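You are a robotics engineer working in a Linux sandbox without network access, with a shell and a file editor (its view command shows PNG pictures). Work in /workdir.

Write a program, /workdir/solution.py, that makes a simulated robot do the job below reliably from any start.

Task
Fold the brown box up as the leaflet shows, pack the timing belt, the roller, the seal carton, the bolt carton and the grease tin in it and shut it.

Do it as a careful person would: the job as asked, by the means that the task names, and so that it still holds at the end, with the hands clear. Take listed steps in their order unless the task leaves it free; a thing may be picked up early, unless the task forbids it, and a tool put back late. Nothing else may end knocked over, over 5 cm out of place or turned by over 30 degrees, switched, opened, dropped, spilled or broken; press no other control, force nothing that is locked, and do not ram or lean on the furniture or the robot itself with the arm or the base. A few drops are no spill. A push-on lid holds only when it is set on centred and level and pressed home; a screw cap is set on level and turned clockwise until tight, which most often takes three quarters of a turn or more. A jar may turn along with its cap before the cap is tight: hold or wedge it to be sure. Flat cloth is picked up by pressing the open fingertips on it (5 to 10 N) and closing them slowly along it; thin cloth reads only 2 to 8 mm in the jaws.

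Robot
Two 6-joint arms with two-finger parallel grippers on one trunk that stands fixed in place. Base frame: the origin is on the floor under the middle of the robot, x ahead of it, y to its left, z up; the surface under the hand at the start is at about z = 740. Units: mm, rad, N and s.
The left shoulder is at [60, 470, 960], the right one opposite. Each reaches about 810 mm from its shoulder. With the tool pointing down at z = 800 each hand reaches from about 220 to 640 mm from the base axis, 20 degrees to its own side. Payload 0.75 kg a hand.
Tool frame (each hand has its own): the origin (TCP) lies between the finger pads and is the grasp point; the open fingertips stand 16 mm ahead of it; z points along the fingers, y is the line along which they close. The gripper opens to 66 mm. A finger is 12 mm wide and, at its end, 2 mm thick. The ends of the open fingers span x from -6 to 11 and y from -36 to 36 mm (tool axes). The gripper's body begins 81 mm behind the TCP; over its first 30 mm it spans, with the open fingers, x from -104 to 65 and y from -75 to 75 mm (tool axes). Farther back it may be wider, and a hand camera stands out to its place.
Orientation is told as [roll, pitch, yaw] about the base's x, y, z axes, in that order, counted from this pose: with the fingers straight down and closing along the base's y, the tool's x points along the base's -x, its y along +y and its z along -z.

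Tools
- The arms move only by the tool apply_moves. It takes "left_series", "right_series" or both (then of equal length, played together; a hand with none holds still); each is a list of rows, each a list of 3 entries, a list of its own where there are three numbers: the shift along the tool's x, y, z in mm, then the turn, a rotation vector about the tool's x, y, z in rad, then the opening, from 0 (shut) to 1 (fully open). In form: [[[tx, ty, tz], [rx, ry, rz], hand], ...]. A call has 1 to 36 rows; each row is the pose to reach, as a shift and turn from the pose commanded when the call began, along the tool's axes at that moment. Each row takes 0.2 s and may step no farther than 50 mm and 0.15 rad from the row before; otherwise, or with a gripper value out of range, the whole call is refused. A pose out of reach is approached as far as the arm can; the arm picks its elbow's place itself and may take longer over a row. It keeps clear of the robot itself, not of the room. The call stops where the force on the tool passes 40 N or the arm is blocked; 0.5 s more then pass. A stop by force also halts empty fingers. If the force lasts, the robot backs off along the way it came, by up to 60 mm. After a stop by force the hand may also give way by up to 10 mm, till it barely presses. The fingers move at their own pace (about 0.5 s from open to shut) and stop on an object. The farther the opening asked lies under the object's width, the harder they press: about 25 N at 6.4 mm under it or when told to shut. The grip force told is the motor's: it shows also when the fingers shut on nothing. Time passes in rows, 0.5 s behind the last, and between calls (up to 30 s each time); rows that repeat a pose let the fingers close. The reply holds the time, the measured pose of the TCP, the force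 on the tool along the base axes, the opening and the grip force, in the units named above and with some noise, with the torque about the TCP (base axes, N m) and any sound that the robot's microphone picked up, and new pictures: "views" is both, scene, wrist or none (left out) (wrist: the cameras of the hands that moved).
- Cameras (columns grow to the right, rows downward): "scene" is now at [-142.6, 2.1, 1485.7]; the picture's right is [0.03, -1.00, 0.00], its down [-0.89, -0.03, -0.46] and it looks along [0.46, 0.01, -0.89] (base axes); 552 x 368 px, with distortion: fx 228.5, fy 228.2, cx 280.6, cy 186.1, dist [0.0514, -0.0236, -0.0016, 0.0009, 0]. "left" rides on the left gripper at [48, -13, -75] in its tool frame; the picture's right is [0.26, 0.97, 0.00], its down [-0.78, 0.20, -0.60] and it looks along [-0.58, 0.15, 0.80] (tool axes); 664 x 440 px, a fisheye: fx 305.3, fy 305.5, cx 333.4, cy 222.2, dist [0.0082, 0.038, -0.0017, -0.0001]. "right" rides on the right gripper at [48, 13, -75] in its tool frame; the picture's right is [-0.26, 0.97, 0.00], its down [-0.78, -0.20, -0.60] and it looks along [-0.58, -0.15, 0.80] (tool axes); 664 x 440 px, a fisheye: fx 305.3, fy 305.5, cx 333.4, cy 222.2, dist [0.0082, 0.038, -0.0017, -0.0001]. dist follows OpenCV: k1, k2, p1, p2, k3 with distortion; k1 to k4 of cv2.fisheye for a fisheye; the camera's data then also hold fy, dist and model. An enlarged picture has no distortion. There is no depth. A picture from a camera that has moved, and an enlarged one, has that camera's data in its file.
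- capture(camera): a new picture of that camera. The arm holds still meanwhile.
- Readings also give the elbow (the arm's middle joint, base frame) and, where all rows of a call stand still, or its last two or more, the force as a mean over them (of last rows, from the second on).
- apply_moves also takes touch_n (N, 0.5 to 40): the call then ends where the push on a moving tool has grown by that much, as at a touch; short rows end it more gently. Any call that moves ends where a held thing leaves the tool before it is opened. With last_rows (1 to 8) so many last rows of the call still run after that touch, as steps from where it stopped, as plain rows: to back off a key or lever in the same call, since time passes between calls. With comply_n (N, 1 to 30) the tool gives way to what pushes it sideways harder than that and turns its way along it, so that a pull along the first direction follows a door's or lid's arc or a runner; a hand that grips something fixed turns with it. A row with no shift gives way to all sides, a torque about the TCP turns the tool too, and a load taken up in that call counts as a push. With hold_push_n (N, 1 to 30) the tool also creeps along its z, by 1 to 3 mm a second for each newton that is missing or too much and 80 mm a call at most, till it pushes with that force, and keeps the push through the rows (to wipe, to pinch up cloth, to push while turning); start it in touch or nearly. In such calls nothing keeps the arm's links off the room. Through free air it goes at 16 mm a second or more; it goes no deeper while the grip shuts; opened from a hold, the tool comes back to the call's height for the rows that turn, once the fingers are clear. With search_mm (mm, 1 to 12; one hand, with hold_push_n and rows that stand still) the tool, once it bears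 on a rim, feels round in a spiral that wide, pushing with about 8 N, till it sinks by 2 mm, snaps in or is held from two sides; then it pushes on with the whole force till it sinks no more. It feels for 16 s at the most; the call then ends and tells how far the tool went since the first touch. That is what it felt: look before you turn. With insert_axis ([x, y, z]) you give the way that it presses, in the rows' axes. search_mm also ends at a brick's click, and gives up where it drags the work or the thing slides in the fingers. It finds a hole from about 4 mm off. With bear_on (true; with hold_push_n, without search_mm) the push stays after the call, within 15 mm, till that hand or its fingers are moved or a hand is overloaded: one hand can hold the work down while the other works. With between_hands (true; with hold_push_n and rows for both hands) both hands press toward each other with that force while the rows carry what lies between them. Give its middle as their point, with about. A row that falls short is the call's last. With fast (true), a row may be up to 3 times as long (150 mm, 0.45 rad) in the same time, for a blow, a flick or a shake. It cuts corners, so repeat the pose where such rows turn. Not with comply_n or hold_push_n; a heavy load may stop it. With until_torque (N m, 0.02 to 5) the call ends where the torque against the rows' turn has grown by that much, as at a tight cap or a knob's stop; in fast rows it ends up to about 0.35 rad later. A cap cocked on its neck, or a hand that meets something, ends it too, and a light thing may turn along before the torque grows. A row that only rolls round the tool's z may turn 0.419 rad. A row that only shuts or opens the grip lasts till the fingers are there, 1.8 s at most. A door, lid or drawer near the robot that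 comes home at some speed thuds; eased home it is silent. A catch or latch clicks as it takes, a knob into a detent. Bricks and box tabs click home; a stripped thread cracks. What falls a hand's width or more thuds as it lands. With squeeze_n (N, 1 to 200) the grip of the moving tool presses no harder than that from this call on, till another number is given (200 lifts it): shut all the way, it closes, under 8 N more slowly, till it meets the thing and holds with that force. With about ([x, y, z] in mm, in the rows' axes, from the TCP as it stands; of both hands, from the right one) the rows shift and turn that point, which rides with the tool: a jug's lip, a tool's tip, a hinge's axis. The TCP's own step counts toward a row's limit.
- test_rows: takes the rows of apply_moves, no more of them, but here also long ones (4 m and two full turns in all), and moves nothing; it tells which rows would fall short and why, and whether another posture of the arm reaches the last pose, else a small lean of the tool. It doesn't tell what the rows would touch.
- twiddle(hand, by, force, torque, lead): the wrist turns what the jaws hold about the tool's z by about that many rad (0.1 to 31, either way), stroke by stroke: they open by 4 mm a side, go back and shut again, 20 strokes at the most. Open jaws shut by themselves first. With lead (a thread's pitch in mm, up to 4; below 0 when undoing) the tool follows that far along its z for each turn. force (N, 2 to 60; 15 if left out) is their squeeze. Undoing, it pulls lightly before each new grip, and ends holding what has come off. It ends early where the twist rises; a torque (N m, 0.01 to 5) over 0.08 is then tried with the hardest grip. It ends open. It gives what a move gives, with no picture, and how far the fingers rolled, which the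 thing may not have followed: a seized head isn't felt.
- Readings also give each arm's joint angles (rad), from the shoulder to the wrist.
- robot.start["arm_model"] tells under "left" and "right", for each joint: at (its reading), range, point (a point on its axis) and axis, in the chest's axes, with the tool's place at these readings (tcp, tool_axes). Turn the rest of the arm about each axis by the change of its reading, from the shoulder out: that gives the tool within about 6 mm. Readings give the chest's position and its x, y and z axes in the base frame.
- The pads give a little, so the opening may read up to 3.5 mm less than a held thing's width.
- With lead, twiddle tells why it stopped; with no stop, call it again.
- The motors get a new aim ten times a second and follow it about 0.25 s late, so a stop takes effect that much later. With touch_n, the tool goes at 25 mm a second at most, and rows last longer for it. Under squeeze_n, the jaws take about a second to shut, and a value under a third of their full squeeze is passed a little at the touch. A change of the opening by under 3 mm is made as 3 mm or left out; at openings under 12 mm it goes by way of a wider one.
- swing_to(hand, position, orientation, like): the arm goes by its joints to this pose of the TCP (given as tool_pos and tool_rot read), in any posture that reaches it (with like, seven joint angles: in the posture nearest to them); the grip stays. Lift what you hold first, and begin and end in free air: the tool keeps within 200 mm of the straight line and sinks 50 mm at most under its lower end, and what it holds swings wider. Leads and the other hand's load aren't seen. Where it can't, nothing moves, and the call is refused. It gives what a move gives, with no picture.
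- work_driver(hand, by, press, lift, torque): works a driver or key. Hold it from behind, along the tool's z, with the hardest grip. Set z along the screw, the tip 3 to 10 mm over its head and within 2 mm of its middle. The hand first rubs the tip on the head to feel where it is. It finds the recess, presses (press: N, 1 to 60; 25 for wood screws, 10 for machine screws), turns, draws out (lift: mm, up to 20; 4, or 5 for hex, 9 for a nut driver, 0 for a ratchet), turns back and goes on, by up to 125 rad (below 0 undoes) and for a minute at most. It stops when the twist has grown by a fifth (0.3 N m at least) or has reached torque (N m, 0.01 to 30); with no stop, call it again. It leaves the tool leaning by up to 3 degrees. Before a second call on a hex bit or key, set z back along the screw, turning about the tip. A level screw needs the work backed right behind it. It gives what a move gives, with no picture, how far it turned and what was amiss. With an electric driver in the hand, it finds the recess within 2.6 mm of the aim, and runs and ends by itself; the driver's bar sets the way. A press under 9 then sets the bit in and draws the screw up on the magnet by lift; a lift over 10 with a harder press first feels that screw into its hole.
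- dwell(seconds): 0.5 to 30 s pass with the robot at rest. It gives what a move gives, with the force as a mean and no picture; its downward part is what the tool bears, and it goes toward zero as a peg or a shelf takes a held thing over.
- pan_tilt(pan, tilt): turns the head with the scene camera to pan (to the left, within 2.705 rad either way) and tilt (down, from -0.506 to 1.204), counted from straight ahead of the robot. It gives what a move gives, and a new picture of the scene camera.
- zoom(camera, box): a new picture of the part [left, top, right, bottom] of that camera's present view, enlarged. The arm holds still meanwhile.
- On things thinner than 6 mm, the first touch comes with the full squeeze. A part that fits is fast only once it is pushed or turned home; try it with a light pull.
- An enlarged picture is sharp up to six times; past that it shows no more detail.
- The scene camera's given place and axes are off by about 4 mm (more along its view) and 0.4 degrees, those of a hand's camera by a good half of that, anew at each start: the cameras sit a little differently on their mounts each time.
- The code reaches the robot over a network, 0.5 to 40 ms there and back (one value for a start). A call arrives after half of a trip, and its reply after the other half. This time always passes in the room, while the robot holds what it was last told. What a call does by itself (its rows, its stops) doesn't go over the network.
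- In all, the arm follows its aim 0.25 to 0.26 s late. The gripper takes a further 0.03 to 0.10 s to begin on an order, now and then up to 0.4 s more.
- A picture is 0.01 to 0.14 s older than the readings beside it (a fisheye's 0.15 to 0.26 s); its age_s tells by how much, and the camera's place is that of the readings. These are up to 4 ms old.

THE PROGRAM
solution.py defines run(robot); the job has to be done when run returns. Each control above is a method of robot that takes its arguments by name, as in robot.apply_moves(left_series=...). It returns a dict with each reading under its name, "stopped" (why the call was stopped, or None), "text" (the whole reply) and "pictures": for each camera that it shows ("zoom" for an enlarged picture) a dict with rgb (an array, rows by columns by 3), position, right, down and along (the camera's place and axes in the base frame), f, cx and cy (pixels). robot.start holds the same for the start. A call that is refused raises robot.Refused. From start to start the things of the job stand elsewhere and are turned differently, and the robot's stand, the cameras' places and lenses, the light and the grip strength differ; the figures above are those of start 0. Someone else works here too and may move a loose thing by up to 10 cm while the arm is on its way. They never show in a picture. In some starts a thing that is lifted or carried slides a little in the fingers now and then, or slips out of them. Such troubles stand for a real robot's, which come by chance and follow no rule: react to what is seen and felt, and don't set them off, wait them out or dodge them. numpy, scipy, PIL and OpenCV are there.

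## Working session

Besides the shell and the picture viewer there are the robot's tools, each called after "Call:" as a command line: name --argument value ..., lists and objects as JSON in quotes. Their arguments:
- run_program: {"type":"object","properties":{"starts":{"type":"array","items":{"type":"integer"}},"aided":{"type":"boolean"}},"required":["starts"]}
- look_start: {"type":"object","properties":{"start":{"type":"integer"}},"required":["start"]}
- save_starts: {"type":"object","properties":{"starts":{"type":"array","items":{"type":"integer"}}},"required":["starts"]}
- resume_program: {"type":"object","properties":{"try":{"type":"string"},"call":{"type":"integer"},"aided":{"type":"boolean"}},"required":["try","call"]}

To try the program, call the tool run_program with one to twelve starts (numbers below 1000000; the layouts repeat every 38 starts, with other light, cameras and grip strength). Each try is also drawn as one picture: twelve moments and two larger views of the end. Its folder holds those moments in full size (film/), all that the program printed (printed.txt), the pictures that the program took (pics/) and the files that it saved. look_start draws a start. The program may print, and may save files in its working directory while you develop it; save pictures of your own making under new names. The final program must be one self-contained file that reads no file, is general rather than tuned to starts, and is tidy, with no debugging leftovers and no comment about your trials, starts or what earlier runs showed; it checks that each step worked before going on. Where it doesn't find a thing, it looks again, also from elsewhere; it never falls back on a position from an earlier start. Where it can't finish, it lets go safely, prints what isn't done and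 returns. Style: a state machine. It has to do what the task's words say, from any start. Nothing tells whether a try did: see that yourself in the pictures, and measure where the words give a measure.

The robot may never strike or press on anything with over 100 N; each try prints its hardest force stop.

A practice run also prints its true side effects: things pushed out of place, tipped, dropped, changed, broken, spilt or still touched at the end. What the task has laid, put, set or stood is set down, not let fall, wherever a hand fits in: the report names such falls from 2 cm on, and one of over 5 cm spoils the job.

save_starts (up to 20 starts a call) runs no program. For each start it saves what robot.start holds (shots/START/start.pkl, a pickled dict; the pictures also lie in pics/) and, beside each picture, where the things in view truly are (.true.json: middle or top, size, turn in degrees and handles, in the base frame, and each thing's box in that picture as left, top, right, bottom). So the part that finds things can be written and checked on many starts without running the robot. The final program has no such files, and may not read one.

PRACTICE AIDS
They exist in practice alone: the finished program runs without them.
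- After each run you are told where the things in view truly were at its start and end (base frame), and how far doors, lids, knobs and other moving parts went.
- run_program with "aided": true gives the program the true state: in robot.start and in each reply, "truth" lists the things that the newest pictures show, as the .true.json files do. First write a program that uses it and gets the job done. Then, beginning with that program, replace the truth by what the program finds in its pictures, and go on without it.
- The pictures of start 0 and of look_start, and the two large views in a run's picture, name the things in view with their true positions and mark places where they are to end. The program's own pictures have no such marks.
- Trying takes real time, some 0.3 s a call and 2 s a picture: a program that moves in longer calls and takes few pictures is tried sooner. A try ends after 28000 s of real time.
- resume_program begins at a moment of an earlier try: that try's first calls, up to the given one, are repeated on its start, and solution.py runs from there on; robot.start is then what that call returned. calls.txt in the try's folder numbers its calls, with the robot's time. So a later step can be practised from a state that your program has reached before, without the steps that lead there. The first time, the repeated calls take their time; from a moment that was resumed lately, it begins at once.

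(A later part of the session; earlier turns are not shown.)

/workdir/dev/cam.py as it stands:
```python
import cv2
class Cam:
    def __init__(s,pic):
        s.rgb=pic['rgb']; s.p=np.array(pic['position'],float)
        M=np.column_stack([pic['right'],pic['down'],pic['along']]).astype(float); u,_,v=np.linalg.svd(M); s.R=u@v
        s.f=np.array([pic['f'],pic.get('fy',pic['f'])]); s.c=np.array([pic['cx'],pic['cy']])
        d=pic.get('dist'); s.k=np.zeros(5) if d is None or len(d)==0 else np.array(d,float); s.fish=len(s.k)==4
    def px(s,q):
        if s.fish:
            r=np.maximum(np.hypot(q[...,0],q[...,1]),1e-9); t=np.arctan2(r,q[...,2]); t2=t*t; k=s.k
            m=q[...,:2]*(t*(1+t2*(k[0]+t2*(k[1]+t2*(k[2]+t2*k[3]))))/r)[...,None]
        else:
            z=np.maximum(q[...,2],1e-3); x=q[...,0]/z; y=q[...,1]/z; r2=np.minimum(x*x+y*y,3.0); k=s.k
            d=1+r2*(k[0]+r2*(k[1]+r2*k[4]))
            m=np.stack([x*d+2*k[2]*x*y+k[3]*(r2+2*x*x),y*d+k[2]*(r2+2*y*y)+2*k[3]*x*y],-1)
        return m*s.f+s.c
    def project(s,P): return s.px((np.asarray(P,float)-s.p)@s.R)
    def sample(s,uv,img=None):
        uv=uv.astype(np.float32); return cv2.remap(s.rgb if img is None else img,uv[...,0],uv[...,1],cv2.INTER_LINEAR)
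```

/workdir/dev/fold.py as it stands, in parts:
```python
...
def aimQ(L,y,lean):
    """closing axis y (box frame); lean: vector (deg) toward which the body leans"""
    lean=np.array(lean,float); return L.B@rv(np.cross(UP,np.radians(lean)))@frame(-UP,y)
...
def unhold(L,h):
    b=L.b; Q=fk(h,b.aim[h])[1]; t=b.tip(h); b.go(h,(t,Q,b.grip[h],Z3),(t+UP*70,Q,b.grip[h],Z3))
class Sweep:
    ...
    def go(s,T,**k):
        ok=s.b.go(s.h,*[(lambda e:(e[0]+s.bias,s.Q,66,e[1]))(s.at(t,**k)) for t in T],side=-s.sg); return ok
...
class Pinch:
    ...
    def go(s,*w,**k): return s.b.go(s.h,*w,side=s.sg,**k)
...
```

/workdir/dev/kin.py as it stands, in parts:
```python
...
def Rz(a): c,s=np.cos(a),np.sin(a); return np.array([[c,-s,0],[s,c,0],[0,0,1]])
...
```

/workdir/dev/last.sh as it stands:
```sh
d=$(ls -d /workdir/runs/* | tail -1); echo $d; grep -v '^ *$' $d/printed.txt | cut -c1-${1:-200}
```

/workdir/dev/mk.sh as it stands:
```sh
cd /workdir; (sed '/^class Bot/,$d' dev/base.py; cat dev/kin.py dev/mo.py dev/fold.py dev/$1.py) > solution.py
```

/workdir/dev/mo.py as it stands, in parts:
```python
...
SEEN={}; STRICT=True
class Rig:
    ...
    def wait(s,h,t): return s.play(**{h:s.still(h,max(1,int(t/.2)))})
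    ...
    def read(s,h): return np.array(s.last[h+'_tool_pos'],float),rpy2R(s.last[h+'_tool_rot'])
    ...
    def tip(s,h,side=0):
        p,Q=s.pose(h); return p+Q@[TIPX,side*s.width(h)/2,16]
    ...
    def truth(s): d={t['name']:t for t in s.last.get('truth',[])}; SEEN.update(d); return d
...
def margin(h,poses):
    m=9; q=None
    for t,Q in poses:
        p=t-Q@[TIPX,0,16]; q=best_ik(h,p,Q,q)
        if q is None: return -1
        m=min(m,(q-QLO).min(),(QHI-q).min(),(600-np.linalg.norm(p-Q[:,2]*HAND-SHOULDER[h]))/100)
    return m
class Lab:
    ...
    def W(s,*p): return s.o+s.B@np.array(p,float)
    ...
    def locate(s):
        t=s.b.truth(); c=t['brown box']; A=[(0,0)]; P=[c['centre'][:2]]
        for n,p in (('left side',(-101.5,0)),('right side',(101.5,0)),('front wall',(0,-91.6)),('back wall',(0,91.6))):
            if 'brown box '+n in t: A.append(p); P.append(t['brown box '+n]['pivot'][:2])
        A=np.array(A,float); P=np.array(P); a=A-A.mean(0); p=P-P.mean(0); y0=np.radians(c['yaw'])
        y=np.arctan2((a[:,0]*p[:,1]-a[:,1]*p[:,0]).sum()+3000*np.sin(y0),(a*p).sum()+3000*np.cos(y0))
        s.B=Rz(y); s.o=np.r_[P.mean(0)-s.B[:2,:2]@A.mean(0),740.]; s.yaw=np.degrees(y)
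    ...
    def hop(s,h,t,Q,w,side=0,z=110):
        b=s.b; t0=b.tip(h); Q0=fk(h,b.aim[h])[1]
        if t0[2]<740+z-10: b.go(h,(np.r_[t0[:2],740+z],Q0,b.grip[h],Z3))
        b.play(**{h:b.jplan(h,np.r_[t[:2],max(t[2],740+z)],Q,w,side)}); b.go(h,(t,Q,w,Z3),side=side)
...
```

View /workdir/start0/pics/000_scene.png

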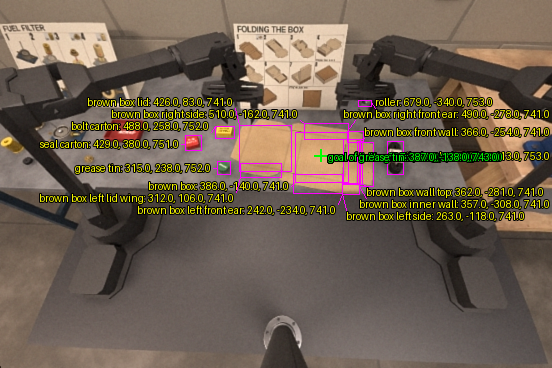

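View /workdir/runs/040_start3/film.png

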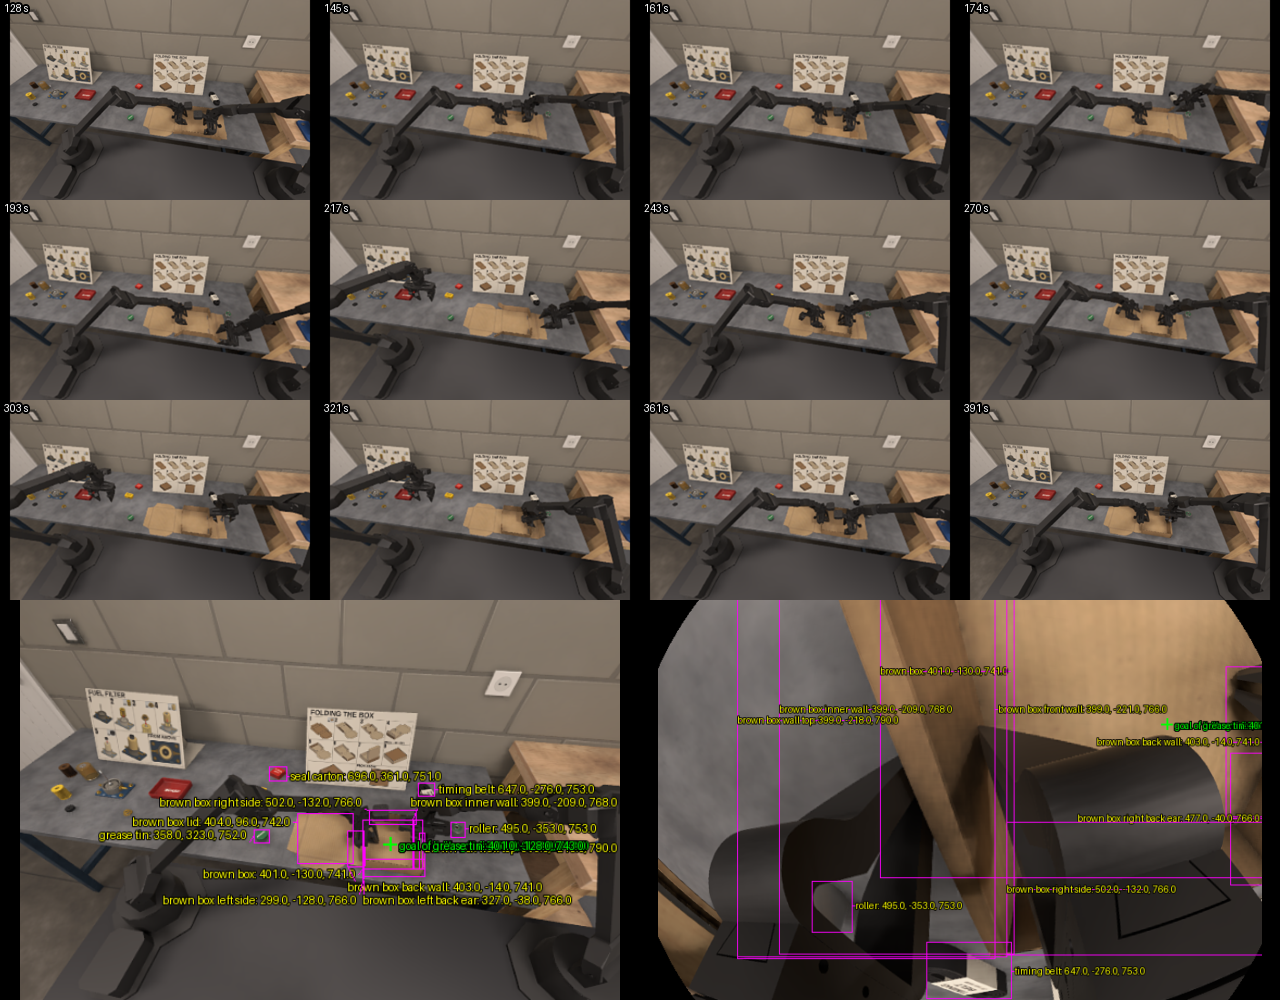

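```bash
cd /workdir; cat > dev/e27.py <<'E'
def run(robot):
    L=Lab(robot); b=L.b; W=L.W; L.locate(); h='right'
    def sh(t):
        b.truth(); print(t,'tip+',(b.tip(h,1)-L.o)@L.B,'F',np.array(b.last[h+'_ft_force'])@L.B,'w',b.last[h+'_grip_width'],b.last[h+'_grasp_force'],[SEEN.get('brown box '+n,{}).get('now') for n in ('front wall','wall top','inner wall','left front ear','right front ear','left side','right side')])
    Q=aimQ(L,(0,1,0),(0,0,0)); sh('start')
    for k in ('brown box inner wall','brown box wall top','brown box front wall'): print(SEEN[k])
    b.wait(h,1); sh('wait')
    t=W(0,-85,11)
    b.go(h,(t,Q,0,Z3,3)); sh('free')
    b.go(h,(t,Q,0,L.B@[0,-5,0],3)); sh('pull')
    b.go(h,(t,Q,0,L.B@[0,0,5],3)); sh('lift')
    b.go(h,(t,Q,0,L.B@[0,0,-8],3)); sh('down')
    b.go(h,(t,Q,26,Z3,3)); sh('open')
    t=W(0,-85,25)
    b.go(h,(t,Q,26,Z3,3)); sh('up')
    b.go(h,(t,Q,0,Z3,5)); sh('squeeze')
    b.go(h,(t,Q,0,L.B@[0,0,-8],3)); sh('down')
    b.go(h,(t,Q,40,Z3,3)); sh('open')
    print(' '*2000)
E
sh dev/mk.sh e27
```

```text
(no output)
```

Call:
resume_program --try "040_start3" --call 223 --aided true

```text
start 3: the program ran to its end; ended at 409 s after 10 calls; force stops 0; side effects: kit box is still touched; kit box inner is still touched; picture: runs/041_start3/film.png
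truly, at the start (base frame, mm): brown box middle [471.0, -46.0, 741.0], turned -5.0 degrees; timing belt middle [647.0, -276.0, 753.0], turned -160.0 degrees; brown box inside top [471.0, -44.0, 743.0], turned -5.0 degrees; roller middle [495.0, -353.0, 753.0], turned -121.0 degrees; seal carton middle [696.0, 361.0, 751.0], turned 65.0 degrees; bolt carton middle [570.0, 406.0, 752.0], turned -100.0 degrees; grease tin middle [358.0, 323.0, 752.0], turned 149.0 degrees; brown box left front ear middle [336.0, -152.0, 741.0], turned to -0.0 degrees (shut 90.0, open 0.0); brown box left side middle [346.0, -35.0, 741.0], turned to 0.0 degrees (shut 90.0, open 0.0); brown box left back ear middle [355.0, 80.0, 741.0], turned to 0.0 degrees (shut 90.0, open 0.0); brown box left lid wing middle [375.0, 193.0, 741.0], turned to 0.0 degrees (shut 90.0, open 0.0); brown box front wall middle [461.0, -161.0, 741.0], turned to -0.0 degrees (shut 90.0, open 0.0); brown box wall top middle [459.0, -188.0, 741.0], turned to -0.0 degrees (shut 90.0, open 0.0); brown box inner wall middle [456.0, -215.0, 741.0], turned to 0.0 degrees (shut 90.0, open 0.0); brown box back wall middle [480.0, 70.0, 741.0], turned to -0.0 degrees (shut 90.0, open 0.0); brown box lid middle [490.0, 180.0, 741.0], turned to 0.0 degrees (shut 90.0, open 0.0)
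truly, at the end (base frame, mm): brown box middle [402.0, -130.0, 741.0], turned -1.0 degrees; timing belt middle [647.0, -276.0, 753.0], turned -160.0 degrees; brown box inside top [402.0, -128.0, 743.0], turned -1.0 degrees; roller middle [495.0, -353.0, 753.0], turned -121.0 degrees; seal carton middle [696.0, 361.0, 751.0], turned 65.0 degrees; bolt carton middle [570.0, 406.0, 752.0], turned -100.0 degrees; grease tin middle [358.0, 323.0, 752.0], turned 149.0 degrees; brown box inner wall middle [401.0, -204.0, 778.0], turned to 83.5 degrees (shut 90.0, open 0.0); brown box wall top middle [401.0, -223.0, 792.0], turned to 55.0 degrees (shut 90.0, open 0.0); brown box front wall middle [401.0, -224.0, 766.0], turned to 84.3 degrees (shut 90.0, open 0.0); brown box back wall middle [403.0, -14.0, 742.0], turned to 0.3 degrees (shut 90.0, open 0.0); brown box right front ear middle [473.0, -219.0, 766.0], turned to 89.2 degrees (shut 90.0, open 0.0); brown box left back ear middle [328.0, -38.0, 766.0], turned to 83.7 degrees (shut 90.0, open 0.0); brown box right back ear middle [478.0, -39.0, 766.0], turned to 83.3 degrees (shut 90.0, open 0.0); brown box left side middle [300.0, -129.0, 766.0], turned to 89.5 degrees (shut 90.0, open 0.0); brown box right side middle [504.0, -131.0, 766.0], turned to 89.5 degrees (shut 90.0, open 0.0)
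truly, parts that move: brown box left front ear turns from 90 (shut) to 0 (open) degrees: -0 at the start, -0 to 90 on the way, 89.2 at the end; brown box left side turns from 90 (shut) to 0 (open) degrees: 0 at the start, 0 to 92 on the way, 89.5 at the end; brown box left back ear turns from 90 (shut) to 0 (open) degrees: 0 at the start, -34 to 148.5 on the way, 83.7 at the end; brown box left lid wing turns from 90 (shut) to 0 (open) degrees: 0 at the start, 0 to 0.3 on the way, 0.3 at the end; brown box front wall turns from 90 (shut) to 0 (open) degrees: -0 at the start, -0.2 to 90.5 on the way, 84.3 at the end; brown box wall top turns from 90 (shut) to 0 (open) degrees: -0 at the start, -0 to 79.6 on the way, 55 at the end; brown box inner wall turns from 90 (shut) to 0 (open) degrees: 0 at the start, -0.1 to 113 on the way, 83.5 at the end; brown box back wall turns from 90 (shut) to 0 (open) degrees: -0 at the start, -0 to 0.3 on the way, 0.3 at the end
 -69.   16.5] F [ 1.8  1.2 -1.2] w 25.9 0.0 [87.6, 63.6, 92.8, 89.5, 89.5, 89.6, None]
up tip+ [ -2.6 -69.2  24.5] F [0.4 0.5 0. ] w 26.4 2.0 [86.9, 60.1, 90.7, 89.4, 89.4, 89.6, None]
squeeze tip+ [ -0.5 -84.3  25. ] F [-0.7 -2.4 -1.3] w 8.6 12.3 [90.2, 66.9, 113.0, 89.7, 89.7, 89.5, None]
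down tip+ [ -0.4 -84.4  25. ] F [-1.8 -3.1 -0.3] w 8.6 12.3 [90.1, 66.9, 113.0, 89.7, 89.7, 89.5, None]
open tip+ [  0.6 -61.8  28.4] F [ 1.4  2.2 -1.4] w 40.6 0.5 [84.3, 55.0, 83.5, 89.2, 89.2, 89.5, None]
```

```bash
cd /workdir; sh dev/last.sh 400
```

```text
/workdir/runs/041_start3
restored 0.0 /workdir/runs/040_start3/st.pkl
start tip+ [  3.8 -76.6  15.5] F [ -6.5 -10.5   6.9] w 17.0 23.1 [90.5, 76.0, 91.0, 90.0, 90.0, 89.6, None]
{'name': 'brown box inner wall', 'centre': [399.0, -209.0, 768.0], 'handles': [[399.0, -206.0, 753.0]], 'moves': 'turns', 'axis': [-1.0, 0.02, 0.0], 'pivot': [399.0, -215.0, 791.0], 'now': 91.0, 'shut_open': [90.0, 0.0]}
{'name': 'brown box wall top', 'centre': [399.0, -218.0, 790.0], 'moves': 'turns', 'axis': [-1.0, 0.02, 0.0], 'pivot': [399.0, -221.0, 789.0], 'now': 76.0, 'shut_open': [90.0, 0.0]}
{'name': 'brown box front wall', 'centre': [399.0, -221.0, 766.0], 'moves': 'turns', 'axis': [-1.0, 0.02, 0.0], 'pivot': [399.0, -222.0, 741.0], 'now': 90.5, 'shut_open': [90.0, 0.0]}
wait tip+ [  3.8 -76.7  15.5] F [ -6.1 -11.5   6.3] w 16.8 22.6 [90.5, 75.5, 91.8, 90.0, 90.0, 89.6, None]
free tip+ [  4.  -84.9  16.1] F [-0.1 -2.1  2.8] w 8.3 22.6 [90.0, 69.6, 110.4, 89.6, 89.6, 89.6, None]
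pull tip+ [  4.  -84.8  16.2] F [-1.   2.6  4.9] w 8.3 22.2 [90.0, 69.4, 110.6, 89.6, 89.6, 89.6, None]
lift tip+ [  4.  -84.8  16.2] F [-2.  -3.  -3.7] w 8.4 22.1 [90.0, 69.4, 110.6, 89.6, 89.6, 89.6, None]
down tip+ [  4.2 -84.9  16.1] F [-0.4 -3.   7. ] w 8.4 22.3 [90.0, 69.4, 110.7, 89.6, 89.6, 89.6, None]
open tip+ [  1.3 -69.   16.5] F [ 1.8  1.2 -1.2] w 25.9 0.0 [87.6, 63.6, 92.8, 89.5, 89.5, 89.6, None]
up tip+ [ -2.6 -69.2  24.5] F [0.4 0.5 0. ] w 26.4 2.0 [86.9, 60.1, 90.7, 89.4, 89.4, 89.6, None]
squeeze tip+ [ -0.5 -84.3  25. ] F [-0.7 -2.4 -1.3] w 8.6 12.3 [90.2, 66.9, 113.0, 89.7, 89.7, 89.5, None]
down tip+ [ -0.4 -84.4  25. ] F [-1.8 -3.1 -0.3] w 8.6 12.3 [90.1, 66.9, 113.0, 89.7, 89.7, 89.5, None]
open tip+ [  0.6 -61.8  28.4] F [ 1.4  2.2 -1.4] w 40.6 0.5 [84.3, 55.0, 83.5, 89.2, 89.2, 89.5, None]
```

```bash
cd /workdir; cat runs/041_start3/calls.txt | tail -n 11; cat > dev/e27.py <<'E'
def run(robot):
    L=Lab(robot); b=L.b; W=L.W; L.locate(); h='right'
    def sh(t):
        b.truth(); print(t,'tip+',(b.tip(h,1)-L.o)@L.B,'F',np.array(b.last[h+'_ft_force'])@L.B,'w',b.last[h+'_grip_width'],b.last[h+'_grasp_force'],[SEEN.get('brown box '+n,{}).get('now') for n in ('front wall','wall top','inner wall','left front ear','right front ear','left side','right side')])
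    Q=aimQ(L,(0,1,0),(0,0,0)); sh('start')
    t=W(0,-87,22)
    for F in (10,16,22,28):
        b.go(h,(t,Q,0,L.B@[0,0,-F],3)); sh(f'down {F}')
    b.go(h,(t,Q,0,Z3,3)); sh('free')
    b.go(h,(t,Q,40,Z3,3)); sh('open')
    print(' '*2000)
E
sh dev/mk.sh e27
```

```text
223 390.8 s apply_moves
224 392.3 s apply_moves
225 393.9 s apply_moves
226 395.1 s apply_moves
227 396.2 s apply_moves
228 397.3 s apply_moves
229 398.9 s apply_moves
230 400.1 s apply_moves
231 406.7 s apply_moves
232 407.8 s apply_moves
233 408.9 s apply_moves
```

Call:
resume_program --try "041_start3" --call 231 --aided true

```text
start 3: the program ran to its end; ended at 414 s after 6 calls; force stops 0; side effects: kit box is still touched; kit box inner is still touched; picture: runs/042_start3/film.png
truly, at the start (base frame, mm): brown box middle [471.0, -46.0, 741.0], turned -5.0 degrees; timing belt middle [647.0, -276.0, 753.0], turned -160.0 degrees; brown box inside top [471.0, -44.0, 743.0], turned -5.0 degrees; roller middle [495.0, -353.0, 753.0], turned -121.0 degrees; seal carton middle [696.0, 361.0, 751.0], turned 65.0 degrees; bolt carton middle [570.0, 406.0, 752.0], turned -100.0 degrees; grease tin middle [358.0, 323.0, 752.0], turned 149.0 degrees; brown box left front ear middle [336.0, -152.0, 741.0], turned to -0.0 degrees (shut 90.0, open 0.0); brown box left side middle [346.0, -35.0, 741.0], turned to 0.0 degrees (shut 90.0, open 0.0); brown box left back ear middle [355.0, 80.0, 741.0], turned to 0.0 degrees (shut 90.0, open 0.0); brown box left lid wing middle [375.0, 193.0, 741.0], turned to 0.0 degrees (shut 90.0, open 0.0); brown box front wall middle [461.0, -161.0, 741.0], turned to -0.0 degrees (shut 90.0, open 0.0); brown box wall top middle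 [459.0, -188.0, 741.0], turned to -0.0 degrees (shut 90.0, open 0.0); brown box inner wall middle [456.0, -215.0, 741.0], turned to 0.0 degrees (shut 90.0, open 0.0); brown box back wall middle [480.0, 70.0, 741.0], turned to -0.0 degrees (shut 90.0, open 0.0); brown box lid middle [490.0, 180.0, 741.0], turned to 0.0 degrees (shut 90.0, open 0.0)
truly, at the end (base frame, mm): brown box middle [402.0, -130.0, 741.0], turned -1.0 degrees; timing belt middle [647.0, -276.0, 753.0], turned -160.0 degrees; brown box inside top [402.0, -128.0, 743.0], turned -1.0 degrees; roller middle [495.0, -353.0, 753.0], turned -121.0 degrees; seal carton middle [696.0, 361.0, 751.0], turned 65.0 degrees; grease tin middle [358.0, 323.0, 752.0], turned 149.0 degrees; brown box inner wall middle [401.0, -204.0, 775.0], turned to 87.2 degrees (shut 90.0, open 0.0); brown box wall top middle [401.0, -222.0, 792.0], turned to 56.9 degrees (shut 90.0, open 0.0); brown box front wall middle [401.0, -223.0, 766.0], turned to 85.6 degrees (shut 90.0, open 0.0); brown box back wall middle [403.0, -14.0, 742.0], turned to 0.3 degrees (shut 90.0, open 0.0); brown box left back ear middle [328.0, -38.0, 766.0], turned to 83.7 degrees (shut 90.0, open 0.0); brown box right back ear middle [478.0, -39.0, 766.0], turned to 83.3 degrees (shut 90.0, open 0.0); brown box left side middle [300.0, -129.0, 766.0], turned to 89.5 degrees (shut 90.0, open 0.0); brown box right side middle [504.0, -130.0, 766.0], turned to 89.5 degrees (shut 90.0, open 0.0); brown box lid middle [404.0, 97.0, 742.0], turned to -0.3 degrees (shut 90.0, open 0.0); brown box left lid wing middle [288.0, 101.0, 742.0], turned to 0.3 degrees (shut 90.0, open 0.0)
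truly, parts that move: brown box left front ear turns from 90 (shut) to 0 (open) degrees: -0 at the start, -0 to -0 on the way, -0 at the end; brown box left side turns from 90 (shut) to 0 (open) degrees: 0 at the start, 0 to 89.6 on the way, 89.5 at the end; brown box left back ear turns from 90 (shut) to 0 (open) degrees: 0 at the start, 0 to 83.7 on the way, 83.7 at the end; brown box left lid wing turns from 90 (shut) to 0 (open) degrees: 0 at the start, 0 to 0.3 on the way, 0.3 at the end; brown box front wall turns from 90 (shut) to 0 (open) degrees: -0 at the start, -0 to 90.5 on the way, 85.6 at the end; brown box wall top turns from 90 (shut) to 0 (open) degrees: -0 at the start, -0 to 76 on the way, 56.9 at the end; brown box inner wall turns from 90 (shut) to 0 (open) degrees: 0 at the start, 0 to 113 on the way, 87.2 at the end; brown box back wall turns from 90 (shut) to 0 (open) degrees: -0 at the start, -0 to 0.3 on the way, 0.3 at the end
. ] F [-6.8 -5.8 21.8] w 8.3 23.1 [90.4, 68.2, 111.8, None, None, 89.5, 89.5]
down 22 tip+ [ -1.1 -85.   23. ] F [-6.5 -6.4 23.6] w 8.3 23.4 [90.3, 68.5, 111.5, None, None, 89.5, 89.5]
down 28 tip+ [ -1.1 -85.   23. ] F [-5.6 -4.2 29.6] w 8.3 22.8 [90.4, 69.0, 111.1, None, None, 89.5, 89.5]
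free tip+ [ -1.1 -84.8  22.8] F [-8.3 -5.9  7. ] w 8.3 22.8 [90.3, 69.3, 110.8, None, None, 89.5, 89.5]
open tip+ [  1.  -63.7  24.3] F [-3.9 -0.8  1.7] w 39.6 0.6 [85.6, 56.9, 87.2, None, None, 89.5, 89.5]
```

```bash
cd /workdir; sh dev/last.sh 400
```

```text
/workdir/runs/042_start3
restored 2.0 /workdir/runs/041_start3/st.pkl
start tip+ [ -2.2 -85.   25. ] F [-0.7 -1.7 -0.9] w 8.6 11.7 [90.2, 66.9, 113.0, None, None, 89.5, 89.5]
down 10 tip+ [ -1.6 -84.5  24.1] F [-6.9 -5.6 17.7] w 8.9 12.9 [90.5, 67.9, 112.0, None, None, 89.5, 89.5]
down 16 tip+ [ -1.2 -84.9  23. ] F [-6.8 -5.8 21.8] w 8.3 23.1 [90.4, 68.2, 111.8, None, None, 89.5, 89.5]
down 22 tip+ [ -1.1 -85.   23. ] F [-6.5 -6.4 23.6] w 8.3 23.4 [90.3, 68.5, 111.5, None, None, 89.5, 89.5]
down 28 tip+ [ -1.1 -85.   23. ] F [-5.6 -4.2 29.6] w 8.3 22.8 [90.4, 69.0, 111.1, None, None, 89.5, 89.5]
free tip+ [ -1.1 -84.8  22.8] F [-8.3 -5.9  7. ] w 8.3 22.8 [90.3, 69.3, 110.8, None, None, 89.5, 89.5]
open tip+ [  1.  -63.7  24.3] F [-3.9 -0.8  1.7] w 39.6 0.6 [85.6, 56.9, 87.2, None, None, 89.5, 89.5]
```

```bash
cd /workdir; cat > dev/e27.py <<'E'
def run(robot):
    L=Lab(robot); b=L.b; W=L.W; L.locate(); h='right'
    def sh(t):
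        b.truth(); print(t,'tip+',(b.tip(h,1)-L.o)@L.B,'F',np.array(b.last[h+'_ft_force'])@L.B,'w',b.last[h+'_grip_width'],b.last[h+'_grasp_force'],[SEEN.get('brown box '+n,{}).get('now') for n in ('front wall','wall top','inner wall')])
    Q=aimQ(L,(0,1,0),(0,0,0)); sh('start')
    t=W(0,-88,30)
    b.go(h,(W(0,-88,25),Q,22,Z3,2),(t,Q,22,Z3,2)); sh('open')
    b.go(h,(t,Q,0,Z3,2),kw=dict(squeeze_n=9)); b.wait(h,1); sh('sq')
    for F in (10,16,22,28):
        b.go(h,(t,Q,0,L.B@[0,0,-F],3)); sh(f'down {F}')
    b.go(h,(b.tip(h),Q,0,Z3,3)); sh('free')
    b.go(h,(b.tip(h),Q,40,Z3,3),kw=dict(squeeze_n=200)); sh('open')
    print(' '*2000)
E
sh dev/mk.sh e27
```

```text
(no output)
```

Call:
resume_program --try "041_start3" --call 231 --aided true

```text
start 3: the program ran to its end; ended at 418 s after 9 calls; force stops 0; side effects: kit box is still touched; kit box inner is still touched; picture: runs/043_start3/film.png
truly, at the start (base frame, mm): brown box middle [471.0, -46.0, 741.0], turned -5.0 degrees; timing belt middle [647.0, -276.0, 753.0], turned -160.0 degrees; brown box inside top [471.0, -44.0, 743.0], turned -5.0 degrees; roller middle [495.0, -353.0, 753.0], turned -121.0 degrees; seal carton middle [696.0, 361.0, 751.0], turned 65.0 degrees; bolt carton middle [570.0, 406.0, 752.0], turned -100.0 degrees; grease tin middle [358.0, 323.0, 752.0], turned 149.0 degrees; brown box left front ear middle [336.0, -152.0, 741.0], turned to -0.0 degrees (shut 90.0, open 0.0); brown box left side middle [346.0, -35.0, 741.0], turned to 0.0 degrees (shut 90.0, open 0.0); brown box left back ear middle [355.0, 80.0, 741.0], turned to 0.0 degrees (shut 90.0, open 0.0); brown box left lid wing middle [375.0, 193.0, 741.0], turned to 0.0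 degrees (shut 90.0, open 0.0); brown box front wall middle [461.0, -161.0, 741.0], turned to -0.0 degrees (shut 90.0, open 0.0); brown box wall top middle [459.0, -188.0, 741.0], turned to -0.0 degrees (shut 90.0, open 0.0); brown box inner wall middle [456.0, -215.0, 741.0], turned to 0.0 degrees (shut 90.0, open 0.0); brown box back wall middle [480.0, 70.0, 741.0], turned to -0.0 degrees (shut 90.0, open 0.0); brown box lid middle [490.0, 180.0, 741.0], turned to 0.0 degrees (shut 90.0, open 0.0)
truly, at the end (base frame, mm): brown box middle [402.0, -130.0, 741.0], turned 0.0 degrees; timing belt middle [647.0, -276.0, 753.0], turned -160.0 degrees; brown box inside top [402.0, -128.0, 743.0], turned 0.0 degrees; roller middle [495.0, -353.0, 753.0], turned -121.0 degrees; seal carton middle [696.0, 361.0, 751.0], turned 65.0 degrees; grease tin middle [358.0, 323.0, 752.0], turned 149.0 degrees; brown box wall top middle [401.0, -223.0, 792.0], turned to 52.9 degrees (shut 90.0, open 0.0); brown box inner wall middle [402.0, -204.0, 778.0], turned to 86.4 degrees (shut 90.0, open 0.0); brown box front wall middle [401.0, -224.0, 766.0], turned to 84.5 degrees (shut 90.0, open 0.0); brown box back wall middle [403.0, -14.0, 742.0], turned to 0.3 degrees (shut 90.0, open 0.0); brown box left back ear middle [328.0, -38.0, 766.0], turned to 83.7 degrees (shut 90.0, open 0.0); brown box right back ear middle [478.0, -39.0, 766.0], turned to 83.3 degrees (shut 90.0, open 0.0); brown box left side middle [301.0, -129.0, 766.0], turned to 89.5 degrees (shut 90.0, open 0.0); brown box right side middle [504.0, -130.0, 766.0], turned to 89.5 degrees (shut 90.0, open 0.0); brown box lid middle [404.0, 97.0, 742.0], turned to -0.3 degrees (shut 90.0, open 0.0); brown box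 left lid wing middle [288.0, 101.0, 742.0], turned to 0.3 degrees (shut 90.0, open 0.0)
truly, parts that move: brown box left front ear turns from 90 (shut) to 0 (open) degrees: -0 at the start, -0 to -0 on the way, -0 at the end; brown box left side turns from 90 (shut) to 0 (open) degrees: 0 at the start, 0 to 89.5 on the way, 89.5 at the end; brown box left back ear turns from 90 (shut) to 0 (open) degrees: 0 at the start, 0 to 83.7 on the way, 83.7 at the end; brown box left lid wing turns from 90 (shut) to 0 (open) degrees: 0 at the start, 0 to 0.3 on the way, 0.3 at the end; brown box front wall turns from 90 (shut) to 0 (open) degrees: -0 at the start, -0 to 90.5 on the way, 84.5 at the end; brown box wall top turns from 90 (shut) to 0 (open) degrees: -0 at the start, -0 to 66.9 on the way, 52.9 at the end; brown box inner wall turns from 90 (shut) to 0 (open) degrees: 0 at the start, 0 to 117.7 on the way, 86.4 at the end; brown box back wall turns from 90 (shut) to 0 (open) degrees: -0 at the start, -0 to 0.3 on the way, 0.3 at the end
61.6, 116.6]
down 10 tip+ [ -1.2 -84.6  30. ] F [ 1.1  0.2 -1.6] w 8.6 8.7 [90.4, 61.9, 117.7]
down 16 tip+ [ -1.2 -84.7  30. ] F [ 0.3 -1.2  4.7] w 8.6 8.6 [90.4, 61.9, 117.7]
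down 22 tip+ [ -1.  -84.7  29.9] F [-0.1 -0.7  9.1] w 8.6 8.2 [90.3, 63.4, 116.3]
down 28 tip+ [ -1.  -84.8  29.8] F [ 1.4  0.4 12.1] w 8.6 8.8 [90.3, 64.6, 115.1]
free tip+ [ -1.2 -84.7  29.4] F [ 0.4  0.9 -5.1] w 8.6 8.6 [90.2, 65.1, 114.6]
open tip+ [ -1.3 -65.8  31.6] F [ 2.4  1.8 -0.7] w 40.6 0.1 [84.5, 52.9, 86.4]
```

```bash
cd /workdir; sh dev/last.sh 400
```

```text
/workdir/runs/043_start3
restored 2.0 /workdir/runs/041_start3/st.pkl
start tip+ [ -2.2 -85.   25. ] F [-0.7 -1.7 -0.9] w 8.6 11.7 [90.2, 66.9, 113.0]
open tip+ [ -2.1 -73.1  29.6] F [-0.6  1.2  0. ] w 22.6 2.6 [87.0, 59.8, 91.9]
sq tip+ [ -1.3 -84.   29.9] F [-0.3 -0.7 -4.1] w 9.1 7.6 [90.5, 61.6, 116.6]
down 10 tip+ [ -1.2 -84.6  30. ] F [ 1.1  0.2 -1.6] w 8.6 8.7 [90.4, 61.9, 117.7]
down 16 tip+ [ -1.2 -84.7  30. ] F [ 0.3 -1.2  4.7] w 8.6 8.6 [90.4, 61.9, 117.7]
down 22 tip+ [ -1.  -84.7  29.9] F [-0.1 -0.7  9.1] w 8.6 8.2 [90.3, 63.4, 116.3]
down 28 tip+ [ -1.  -84.8  29.8] F [ 1.4  0.4 12.1] w 8.6 8.8 [90.3, 64.6, 115.1]
free tip+ [ -1.2 -84.7  29.4] F [ 0.4  0.9 -5.1] w 8.6 8.6 [90.2, 65.1, 114.6]
open tip+ [ -1.3 -65.8  31.6] F [ 2.4  1.8 -0.7] w 40.6 0.1 [84.5, 52.9, 86.4]
```

```bash
cd /workdir; cat > dev/e27.py <<'E'
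def run(robot):
    L=Lab(robot); b=L.b; W=L.W; L.locate(); h='right'
    def sh(t):
        b.truth(); print(t,'tip+',(b.tip(h,1)-L.o)@L.B,'F',np.array(b.last[h+'_ft_force'])@L.B,'w',b.last[h+'_grip_width'],b.last[h+'_grasp_force'],[SEEN.get('brown box '+n,{}).get('now') for n in ('front wall','wall top','inner wall')])
    Q=aimQ(L,(0,1,0),(0,0,0)); sh('start')
    for z in (27,24,21,18,15,12):
        b.go(h,(W(0,-88,z),Q,0,-22*UP,2)); sh(f'down {z}')
    b.go(h,(b.tip(h),Q,0,Z3,3)); sh('free')
    b.go(h,(b.tip(h),Q,40,Z3,3),kw=dict(squeeze_n=200)); sh('open')
    print(' '*2000)
E
sh dev/mk.sh e27; tail -n 10 runs/043_start3/calls.txt
```

```text
231 406.7 s apply_moves
232 408.6 s apply_moves
233 409.7 s apply_moves
234 411.2 s apply_moves
235 412.3 s apply_moves
236 413.5 s apply_moves
237 414.6 s apply_moves
238 415.7 s apply_moves
239 416.8 s apply_moves
240 418.0 s apply_moves
```

Call:
resume_program --try "043_start3" --call 236 --aided true

```text
start 3: the program ran to its end; ended at 422 s after 8 calls; force stops 0; side effects: kit box is still touched; kit box inner is still touched; picture: runs/044_start3/film.png
truly, at the start (base frame, mm): brown box middle [471.0, -46.0, 741.0], turned -5.0 degrees; timing belt middle [647.0, -276.0, 753.0], turned -160.0 degrees; brown box inside top [471.0, -44.0, 743.0], turned -5.0 degrees; roller middle [495.0, -353.0, 753.0], turned -121.0 degrees; seal carton middle [696.0, 361.0, 751.0], turned 65.0 degrees; bolt carton middle [570.0, 406.0, 752.0], turned -100.0 degrees; grease tin middle [358.0, 323.0, 752.0], turned 149.0 degrees; brown box left front ear middle [336.0, -152.0, 741.0], turned to -0.0 degrees (shut 90.0, open 0.0); brown box left side middle [346.0, -35.0, 741.0],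 turned to 0.0 degrees (shut 90.0, open 0.0); brown box left back ear middle [355.0, 80.0, 741.0], turned to 0.0 degrees (shut 90.0, open 0.0); brown box left lid wing middle [375.0, 193.0, 741.0], turned to 0.0 degrees (shut 90.0, open 0.0); brown box front wall middle [461.0, -161.0, 741.0], turned to -0.0 degrees (shut 90.0, open 0.0); brown box wall top middle [459.0, -188.0, 741.0], turned to -0.0 degrees (shut 90.0, open 0.0); brown box inner wall middle [456.0, -215.0, 741.0], turned to 0.0 degrees (shut 90.0, open 0.0); brown box back wall middle [480.0, 70.0, 741.0], turned to -0.0 degrees (shut 90.0, open 0.0); brown box lid middle [490.0, 180.0, 741.0], turned to 0.0 degrees (shut 90.0, open 0.0)
truly, at the end (base frame, mm): brown box middle [402.0, -130.0, 741.0], turned 0.0 degrees; timing belt middle [647.0, -276.0, 753.0], turned -160.0 degrees; brown box inside top [402.0, -128.0, 743.0], turned 0.0 degrees; roller middle [495.0, -353.0, 753.0], turned -121.0 degrees; seal carton middle [696.0, 361.0, 751.0], turned 65.0 degrees; grease tin middle [358.0, 323.0, 752.0], turned 149.0 degrees; brown box front wall middle [401.0, -222.0, 766.0], turned to 87.3 degrees (shut 90.0, open 0.0); brown box inner wall middle [402.0, -206.0, 773.0], turned to 94.3 degrees (shut 90.0, open 0.0); brown box wall top middle [401.0, -221.0, 791.0], turned to 59.0 degrees (shut 90.0, open 0.0); brown box back wall middle [403.0, -14.0, 742.0], turned to 0.3 degrees (shut 90.0, open 0.0); brown box left back ear middle [328.0, -38.0, 766.0], turned to 83.7 degrees (shut 90.0, open 0.0); brown box right back ear middle [478.0, -39.0, 766.0], turned to 83.3 degrees (shut 90.0, open 0.0); brown box left side middle [301.0, -129.0, 766.0], turned to 89.4 degrees (shut 90.0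, open 0.0); brown box right side middle [504.0, -130.0, 766.0], turned to 89.5 degrees (shut 90.0, open 0.0); brown box lid middle [404.0, 97.0, 742.0], turned to -0.3 degrees (shut 90.0, open 0.0); brown box left lid wing middle [288.0, 101.0, 742.0], turned to 0.3 degrees (shut 90.0, open 0.0)
truly, parts that move: brown box left front ear turns from 90 (shut) to 0 (open) degrees: -0 at the start, -0 to -0 on the way, -0 at the end; brown box left side turns from 90 (shut) to 0 (open) degrees: 0 at the start, 0 to 89.5 on the way, 89.4 at the end; brown box left back ear turns from 90 (shut) to 0 (open) degrees: 0 at the start, 0 to 83.7 on the way, 83.7 at the end; brown box left lid wing turns from 90 (shut) to 0 (open) degrees: 0 at the start, 0 to 0.3 on the way, 0.3 at the end; brown box front wall turns from 90 (shut) to 0 (open) degrees: -0 at the start, -0 to 90.5 on the way, 87.3 at the end; brown box wall top turns from 90 (shut) to 0 (open) degrees: -0 at the start, -0 to 70.2 on the way, 59 at the end; brown box inner wall turns from 90 (shut) to 0 (open) degrees: 0 at the start, 0 to 117.7 on the way, 94.3 at the end; brown box back wall turns from 90 (shut) to 0 (open) degrees: -0 at the start, -0 to 0.3 on the way, 0.3 at the end
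 69.6, 110.5]
down 21 tip+ [ -1.4 -84.8  15.6] F [ 0.8 -0.2 14.7] w 9.4 10.0 [90.0, 69.6, 110.4]
down 18 tip+ [ -1.5 -84.8  12.6] F [ 2.1  0.9 14.2] w 9.2 9.8 [90.0, 69.7, 110.3]
down 15 tip+ [ -1.4 -84.9  10.3] F [ 1.1  1.7 14.4] w 9.1 9.8 [90.0, 69.8, 110.2]
down 12 tip+ [ -2.4 -85.1   6.9] F [ 3.3  0.9 12.8] w 9.2 10.5 [90.0, 70.1, 110.0]
free tip+ [ -2.6 -85.1   6.2] F [ 0.8 -0.1  8.4] w 8.8 9.4 [90.0, 70.2, 109.8]
open tip+ [ -3.2 -65.3   6.1] F [1.8 2.  1.1] w 40.1 0.7 [87.3, 59.0, 94.3]
```

```bash
cd /workdir; sh dev/last.sh 400
```

```text
/workdir/runs/044_start3
restored 0.0 /workdir/runs/043_start3/st.pkl
start tip+ [ -2.  -85.   29.8] F [ 0.2 -0.2  5.3] w 8.6 8.5 [90.4, 61.9, 117.7]
down 27 tip+ [ -1.4 -84.8  21.9] F [-0.9 -1.6 13.9] w 9.4 9.9 [90.0, 69.3, 110.7]
down 24 tip+ [ -1.5 -84.8  18.8] F [-0.5  0.2 14. ] w 9.1 9.9 [90.0, 69.6, 110.5]
down 21 tip+ [ -1.4 -84.8  15.6] F [ 0.8 -0.2 14.7] w 9.4 10.0 [90.0, 69.6, 110.4]
down 18 tip+ [ -1.5 -84.8  12.6] F [ 2.1  0.9 14.2] w 9.2 9.8 [90.0, 69.7, 110.3]
down 15 tip+ [ -1.4 -84.9  10.3] F [ 1.1  1.7 14.4] w 9.1 9.8 [90.0, 69.8, 110.2]
down 12 tip+ [ -2.4 -85.1   6.9] F [ 3.3  0.9 12.8] w 9.2 10.5 [90.0, 70.1, 110.0]
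free tip+ [ -2.6 -85.1   6.2] F [ 0.8 -0.1  8.4] w 8.8 9.4 [90.0, 70.2, 109.8]
open tip+ [ -3.2 -65.3   6.1] F [1.8 2.  1.1] w 40.1 0.7 [87.3, 59.0, 94.3]
```

```bash
cd /workdir; cat > dev/e27.py <<'E'
import cv2
exec(open('/workdir/dev/cam.py').read())
def zoomat(L,cam,P,half,name):
    r=L.b.r; pic=r.capture(camera=cam)['pictures'][cam]; c=Cam(pic); u,v=c.project(P); H,Wd=pic['rgb'].shape[:2]
    box=[int(max(0,u-half*1.5)),int(max(0,v-half)),int(min(Wd,u+half*1.5)),int(min(H,v+half))]; print(cam,u,v)
    z=r.zoom(camera=cam,box=box)['pictures']['zoom']['rgb']; cv2.imwrite(name+'.png',z[...,::-1]); cv2.imwrite(name+'_f.png',pic['rgb'][...,::-1])
def run(robot):
    L=Lab(robot); b=L.b; W=L.W; L.locate(); h='right'
    unhold(L,'left')
    Q=aimQ(L,(1,0,0),(0,35,0)); 
    for Q in (Q,Q@Rz(np.pi)):
        if Q[2,0]>0 and margin('left',[(W(56,-30,40),Q)])>0: break
    L.hop('left',W(56,-20,45),Q,66)
    zoomat(L,'left',W(56,-84,3),70,'z1')
    print(' '*2000)
E
sh dev/mk.sh e27; tail -n 10 runs/044_start3/calls.txt
```

```text
235 412.3 s apply_moves
236 413.5 s apply_moves
237 414.4 s apply_moves
238 415.3 s apply_moves
239 416.2 s apply_moves
240 417.2 s apply_moves
241 418.1 s apply_moves
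242 419.0 s apply_moves
243 420.1 s apply_moves
244 421.7 s apply_moves
```

Call:
resume_program --try "044_start3" --call 239 --aided true

```text
start 3: the program crashed; ended at 419 s after 2 calls; force stops 0; side effects: kit box front is still touched; kit box inner is still touched; picture: runs/045_start3/film.png
truly, at the start (base frame, mm): brown box middle [471.0, -46.0, 741.0], turned -5.0 degrees; timing belt middle [647.0, -276.0, 753.0], turned -160.0 degrees; brown box inside top [471.0, -44.0, 743.0], turned -5.0 degrees; roller middle [495.0, -353.0, 753.0], turned -121.0 degrees; seal carton middle [696.0, 361.0, 751.0], turned 65.0 degrees; bolt carton middle [570.0, 406.0, 752.0], turned -100.0 degrees; grease tin middle [358.0, 323.0, 752.0], turned 149.0 degrees; brown box left front ear middle [336.0, -152.0, 741.0], turned to -0.0 degrees (shut 90.0, open 0.0); brown box left side middle [346.0, -35.0, 741.0], turned to 0.0 degrees (shut 90.0, open 0.0); brown box left back ear middle [355.0, 80.0, 741.0], turned to 0.0 degrees (shut 90.0, open 0.0); brown box left lid wing middle [375.0, 193.0, 741.0], turned to 0.0 degrees (shut 90.0, open 0.0); brown box front wall middle [461.0, -161.0, 741.0], turned to -0.0 degrees (shut 90.0, open 0.0); brown box wall top middle [459.0, -188.0, 741.0], turned to -0.0 degrees (shut 90.0, open 0.0); brown box inner wall middle [456.0, -215.0, 741.0], turned to 0.0 degrees (shut 90.0, open 0.0); brown box back wall middle [480.0, 70.0, 741.0], turned to -0.0 degrees (shut 90.0, open 0.0); brown box lid middle [490.0, 180.0, 741.0], turned to 0.0 degrees (shut 90.0, open 0.0)
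truly, at the end (base frame, mm): brown box middle [402.0, -130.0, 741.0], turned 0.0 degrees; timing belt middle [647.0, -276.0, 753.0], turned -160.0 degrees; brown box inside top [402.0, -128.0, 743.0], turned 0.0 degrees; roller middle [495.0, -353.0, 753.0], turned -121.0 degrees; seal carton middle [696.0, 361.0, 751.0], turned 65.0 degrees; grease tin middle [358.0, 323.0, 752.0], turned 149.0 degrees; brown box inner wall middle [402.0, -215.0, 768.0], turned to 110.3 degrees (shut 90.0, open 0.0); brown box front wall middle [401.0, -221.0, 766.0], turned to 90.0 degrees (shut 90.0, open 0.0); brown box wall top middle [401.0, -218.0, 791.0], turned to 69.7 degrees (shut 90.0, open 0.0); brown box left back ear middle [328.0, -38.0, 766.0], turned to 83.7 degrees (shut 90.0, open 0.0); brown box right back ear middle [478.0, -39.0, 766.0], turned to 83.3 degrees (shut 90.0, open 0.0); brown box back wall middle [403.0, -14.0, 742.0], turned to 0.2 degrees (shut 90.0, open 0.0); brown box right side middle [504.0, -130.0, 766.0], turned to 89.5 degrees (shut 90.0, open 0.0); brown box left side middle [300.0, -129.0, 766.0], turned to 89.4 degrees (shut 90.0, open 0.0); brown box lid middle [404.0, 97.0, 742.0], turned to -0.3 degrees (shut 90.0, open 0.0); brown box left lid wing middle [288.0, 101.0, 742.0], turned to 0.3 degrees (shut 90.0, open 0.0)
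truly, parts that move: brown box left front ear turns from 90 (shut) to 0 (open) degrees: -0 at the start, -0 to -0 on the way, -0 at the end; brown box left side turns from 90 (shut) to 0 (open) degrees: 0 at the start, 0 to 89.5 on the way, 89.4 at the end; brown box left back ear turns from 90 (shut) to 0 (open) degrees: 0 at the start, 0 to 83.7 on the way, 83.7 at the end; brown box left lid wing turns from 90 (shut) to 0 (open) degrees: 0 at the start, 0 to 0.3 on the way, 0.3 at the end; brown box front wall turns from 90 (shut) to 0 (open) degrees: -0 at the start, -0 to 90.4 on the way, 90 at the end; brown box wall top turns from 90 (shut) to 0 (open) degrees: -0 at the start, -0 to 69.7 on the way, 69.7 at the end; brown box inner wall turns from 90 (shut) to 0 (open) degrees: 0 at the start, 0 to 117.7 on the way, 110.3 at the end; brown box back wall turns from 90 (shut) to 0 (open) degrees: -0 at the start, -0 to 0.3 on the way, 0.2 at the end
restored 0.0 /workdir/runs/044_start3/st.pkl
Traceback (most recent call last):
  File "solution.py", line 311, in run
    L.hop('left',W(56,-20,45),Q,66)
    ~~~~~^^^^^^^^^^^^^^^^^^^^^^^^^^
  File "solution.py", line 169, in hop
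    b.play(**{h:b.jplan(h,np.r_[t[:2],max(t[2],740+z)],Q,w,side)}); b.go(h,(t,Q,w,Z3),side=side)
                ~~~~~~~^^^^^^^^^^^^^^^^^^^^^^^^^^^^^^^^^^^^^^^^^
  File "solution.py", line 106, in jplan
    q0=s.aim[h]; p=t-Q@[TIPX,side*w/2,16]; q1=best_ik(h,p,Q,q0); assert q1 is not None,(h,t)
                                                                        ^^^^^^^^^^^^^^
AssertionError: ('left', array([ 458.1, -150. ,  850. ]))
```

```bash
cd /workdir; sh dev/last.sh 400; ls runs/045_start3 runs/045_start3/pics
```

```text
/workdir/runs/045_start3
restored 0.0 /workdir/runs/044_start3/st.pkl
Traceback (most recent call last):
  File "solution.py", line 311, in run
    L.hop('left',W(56,-20,45),Q,66)
    ~~~~~^^^^^^^^^^^^^^^^^^^^^^^^^^
  File "solution.py", line 169, in hop
    b.play(**{h:b.jplan(h,np.r_[t[:2],max(t[2],740+z)],Q,w,side)}); b.go(h,(t,Q,w,Z3),side=side)
                ~~~~~~~^^^^^^^^^^^^^^^^^^^^^^^^^^^^^^^^^^^^^^^^^
  File "solution.py", line 106, in jplan
    q0=s.aim[h]; p=t-Q@[TIPX,side*w/2,16]; q1=best_ik(h,p,Q,q0); assert q1 is not None,(h,t)
                                                                        ^^^^^^^^^^^^^^
AssertionError: ('left', array([ 458.1, -150. ,  850. ]))
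runs/045_start3:
calls.txt
film
film.png
printed.txt
solution.py
st.pklls: cannot access 'runs/045_start3/pics': No such file or directory
```

```bash
cd /workdir; cat > dev/zm.py <<'E'
import cv2
exec(open('/workdir/dev/cam.py').read())
def zoomat(L,cam,P,half,name):
    r=L.b.r; pic=r.capture(camera=cam)['pictures'][cam]; c=Cam(pic); u,v=c.project(P); H,Wd=pic['rgb'].shape[:2]
    box=[int(max(0,u-half*1.5)),int(max(0,v-half)),int(min(Wd,u+half*1.5)),int(min(H,v+half))]; print(cam,u,v)
    z=r.zoom(camera=cam,box=box)['pictures']['zoom']['rgb']; cv2.imwrite(name+'.png',z[...,::-1]); cv2.imwrite(name+'_f.png',pic['rgb'][...,::-1])
E
cat dev/zm.py > dev/e27.py; cat >> dev/e27.py <<'E'
def run(robot):
    L=Lab(robot); b=L.b; W=L.W; L.locate(); h='right'
    unhold(L,'left')
    Q=aimQ(L,(1,0,0),(0,40,0))
    for Q in (Q,Q@Rz(np.pi)):
        if Q[2,0]>0: break
    L.hop('left',W(-56,-25,40),Q,66,z=70)
    zoomat(L,'left',W(-56,-84,3),60,'z1')
    print(' '*2000)
E
sh dev/mk.sh e27
```

```text
(no output)
```

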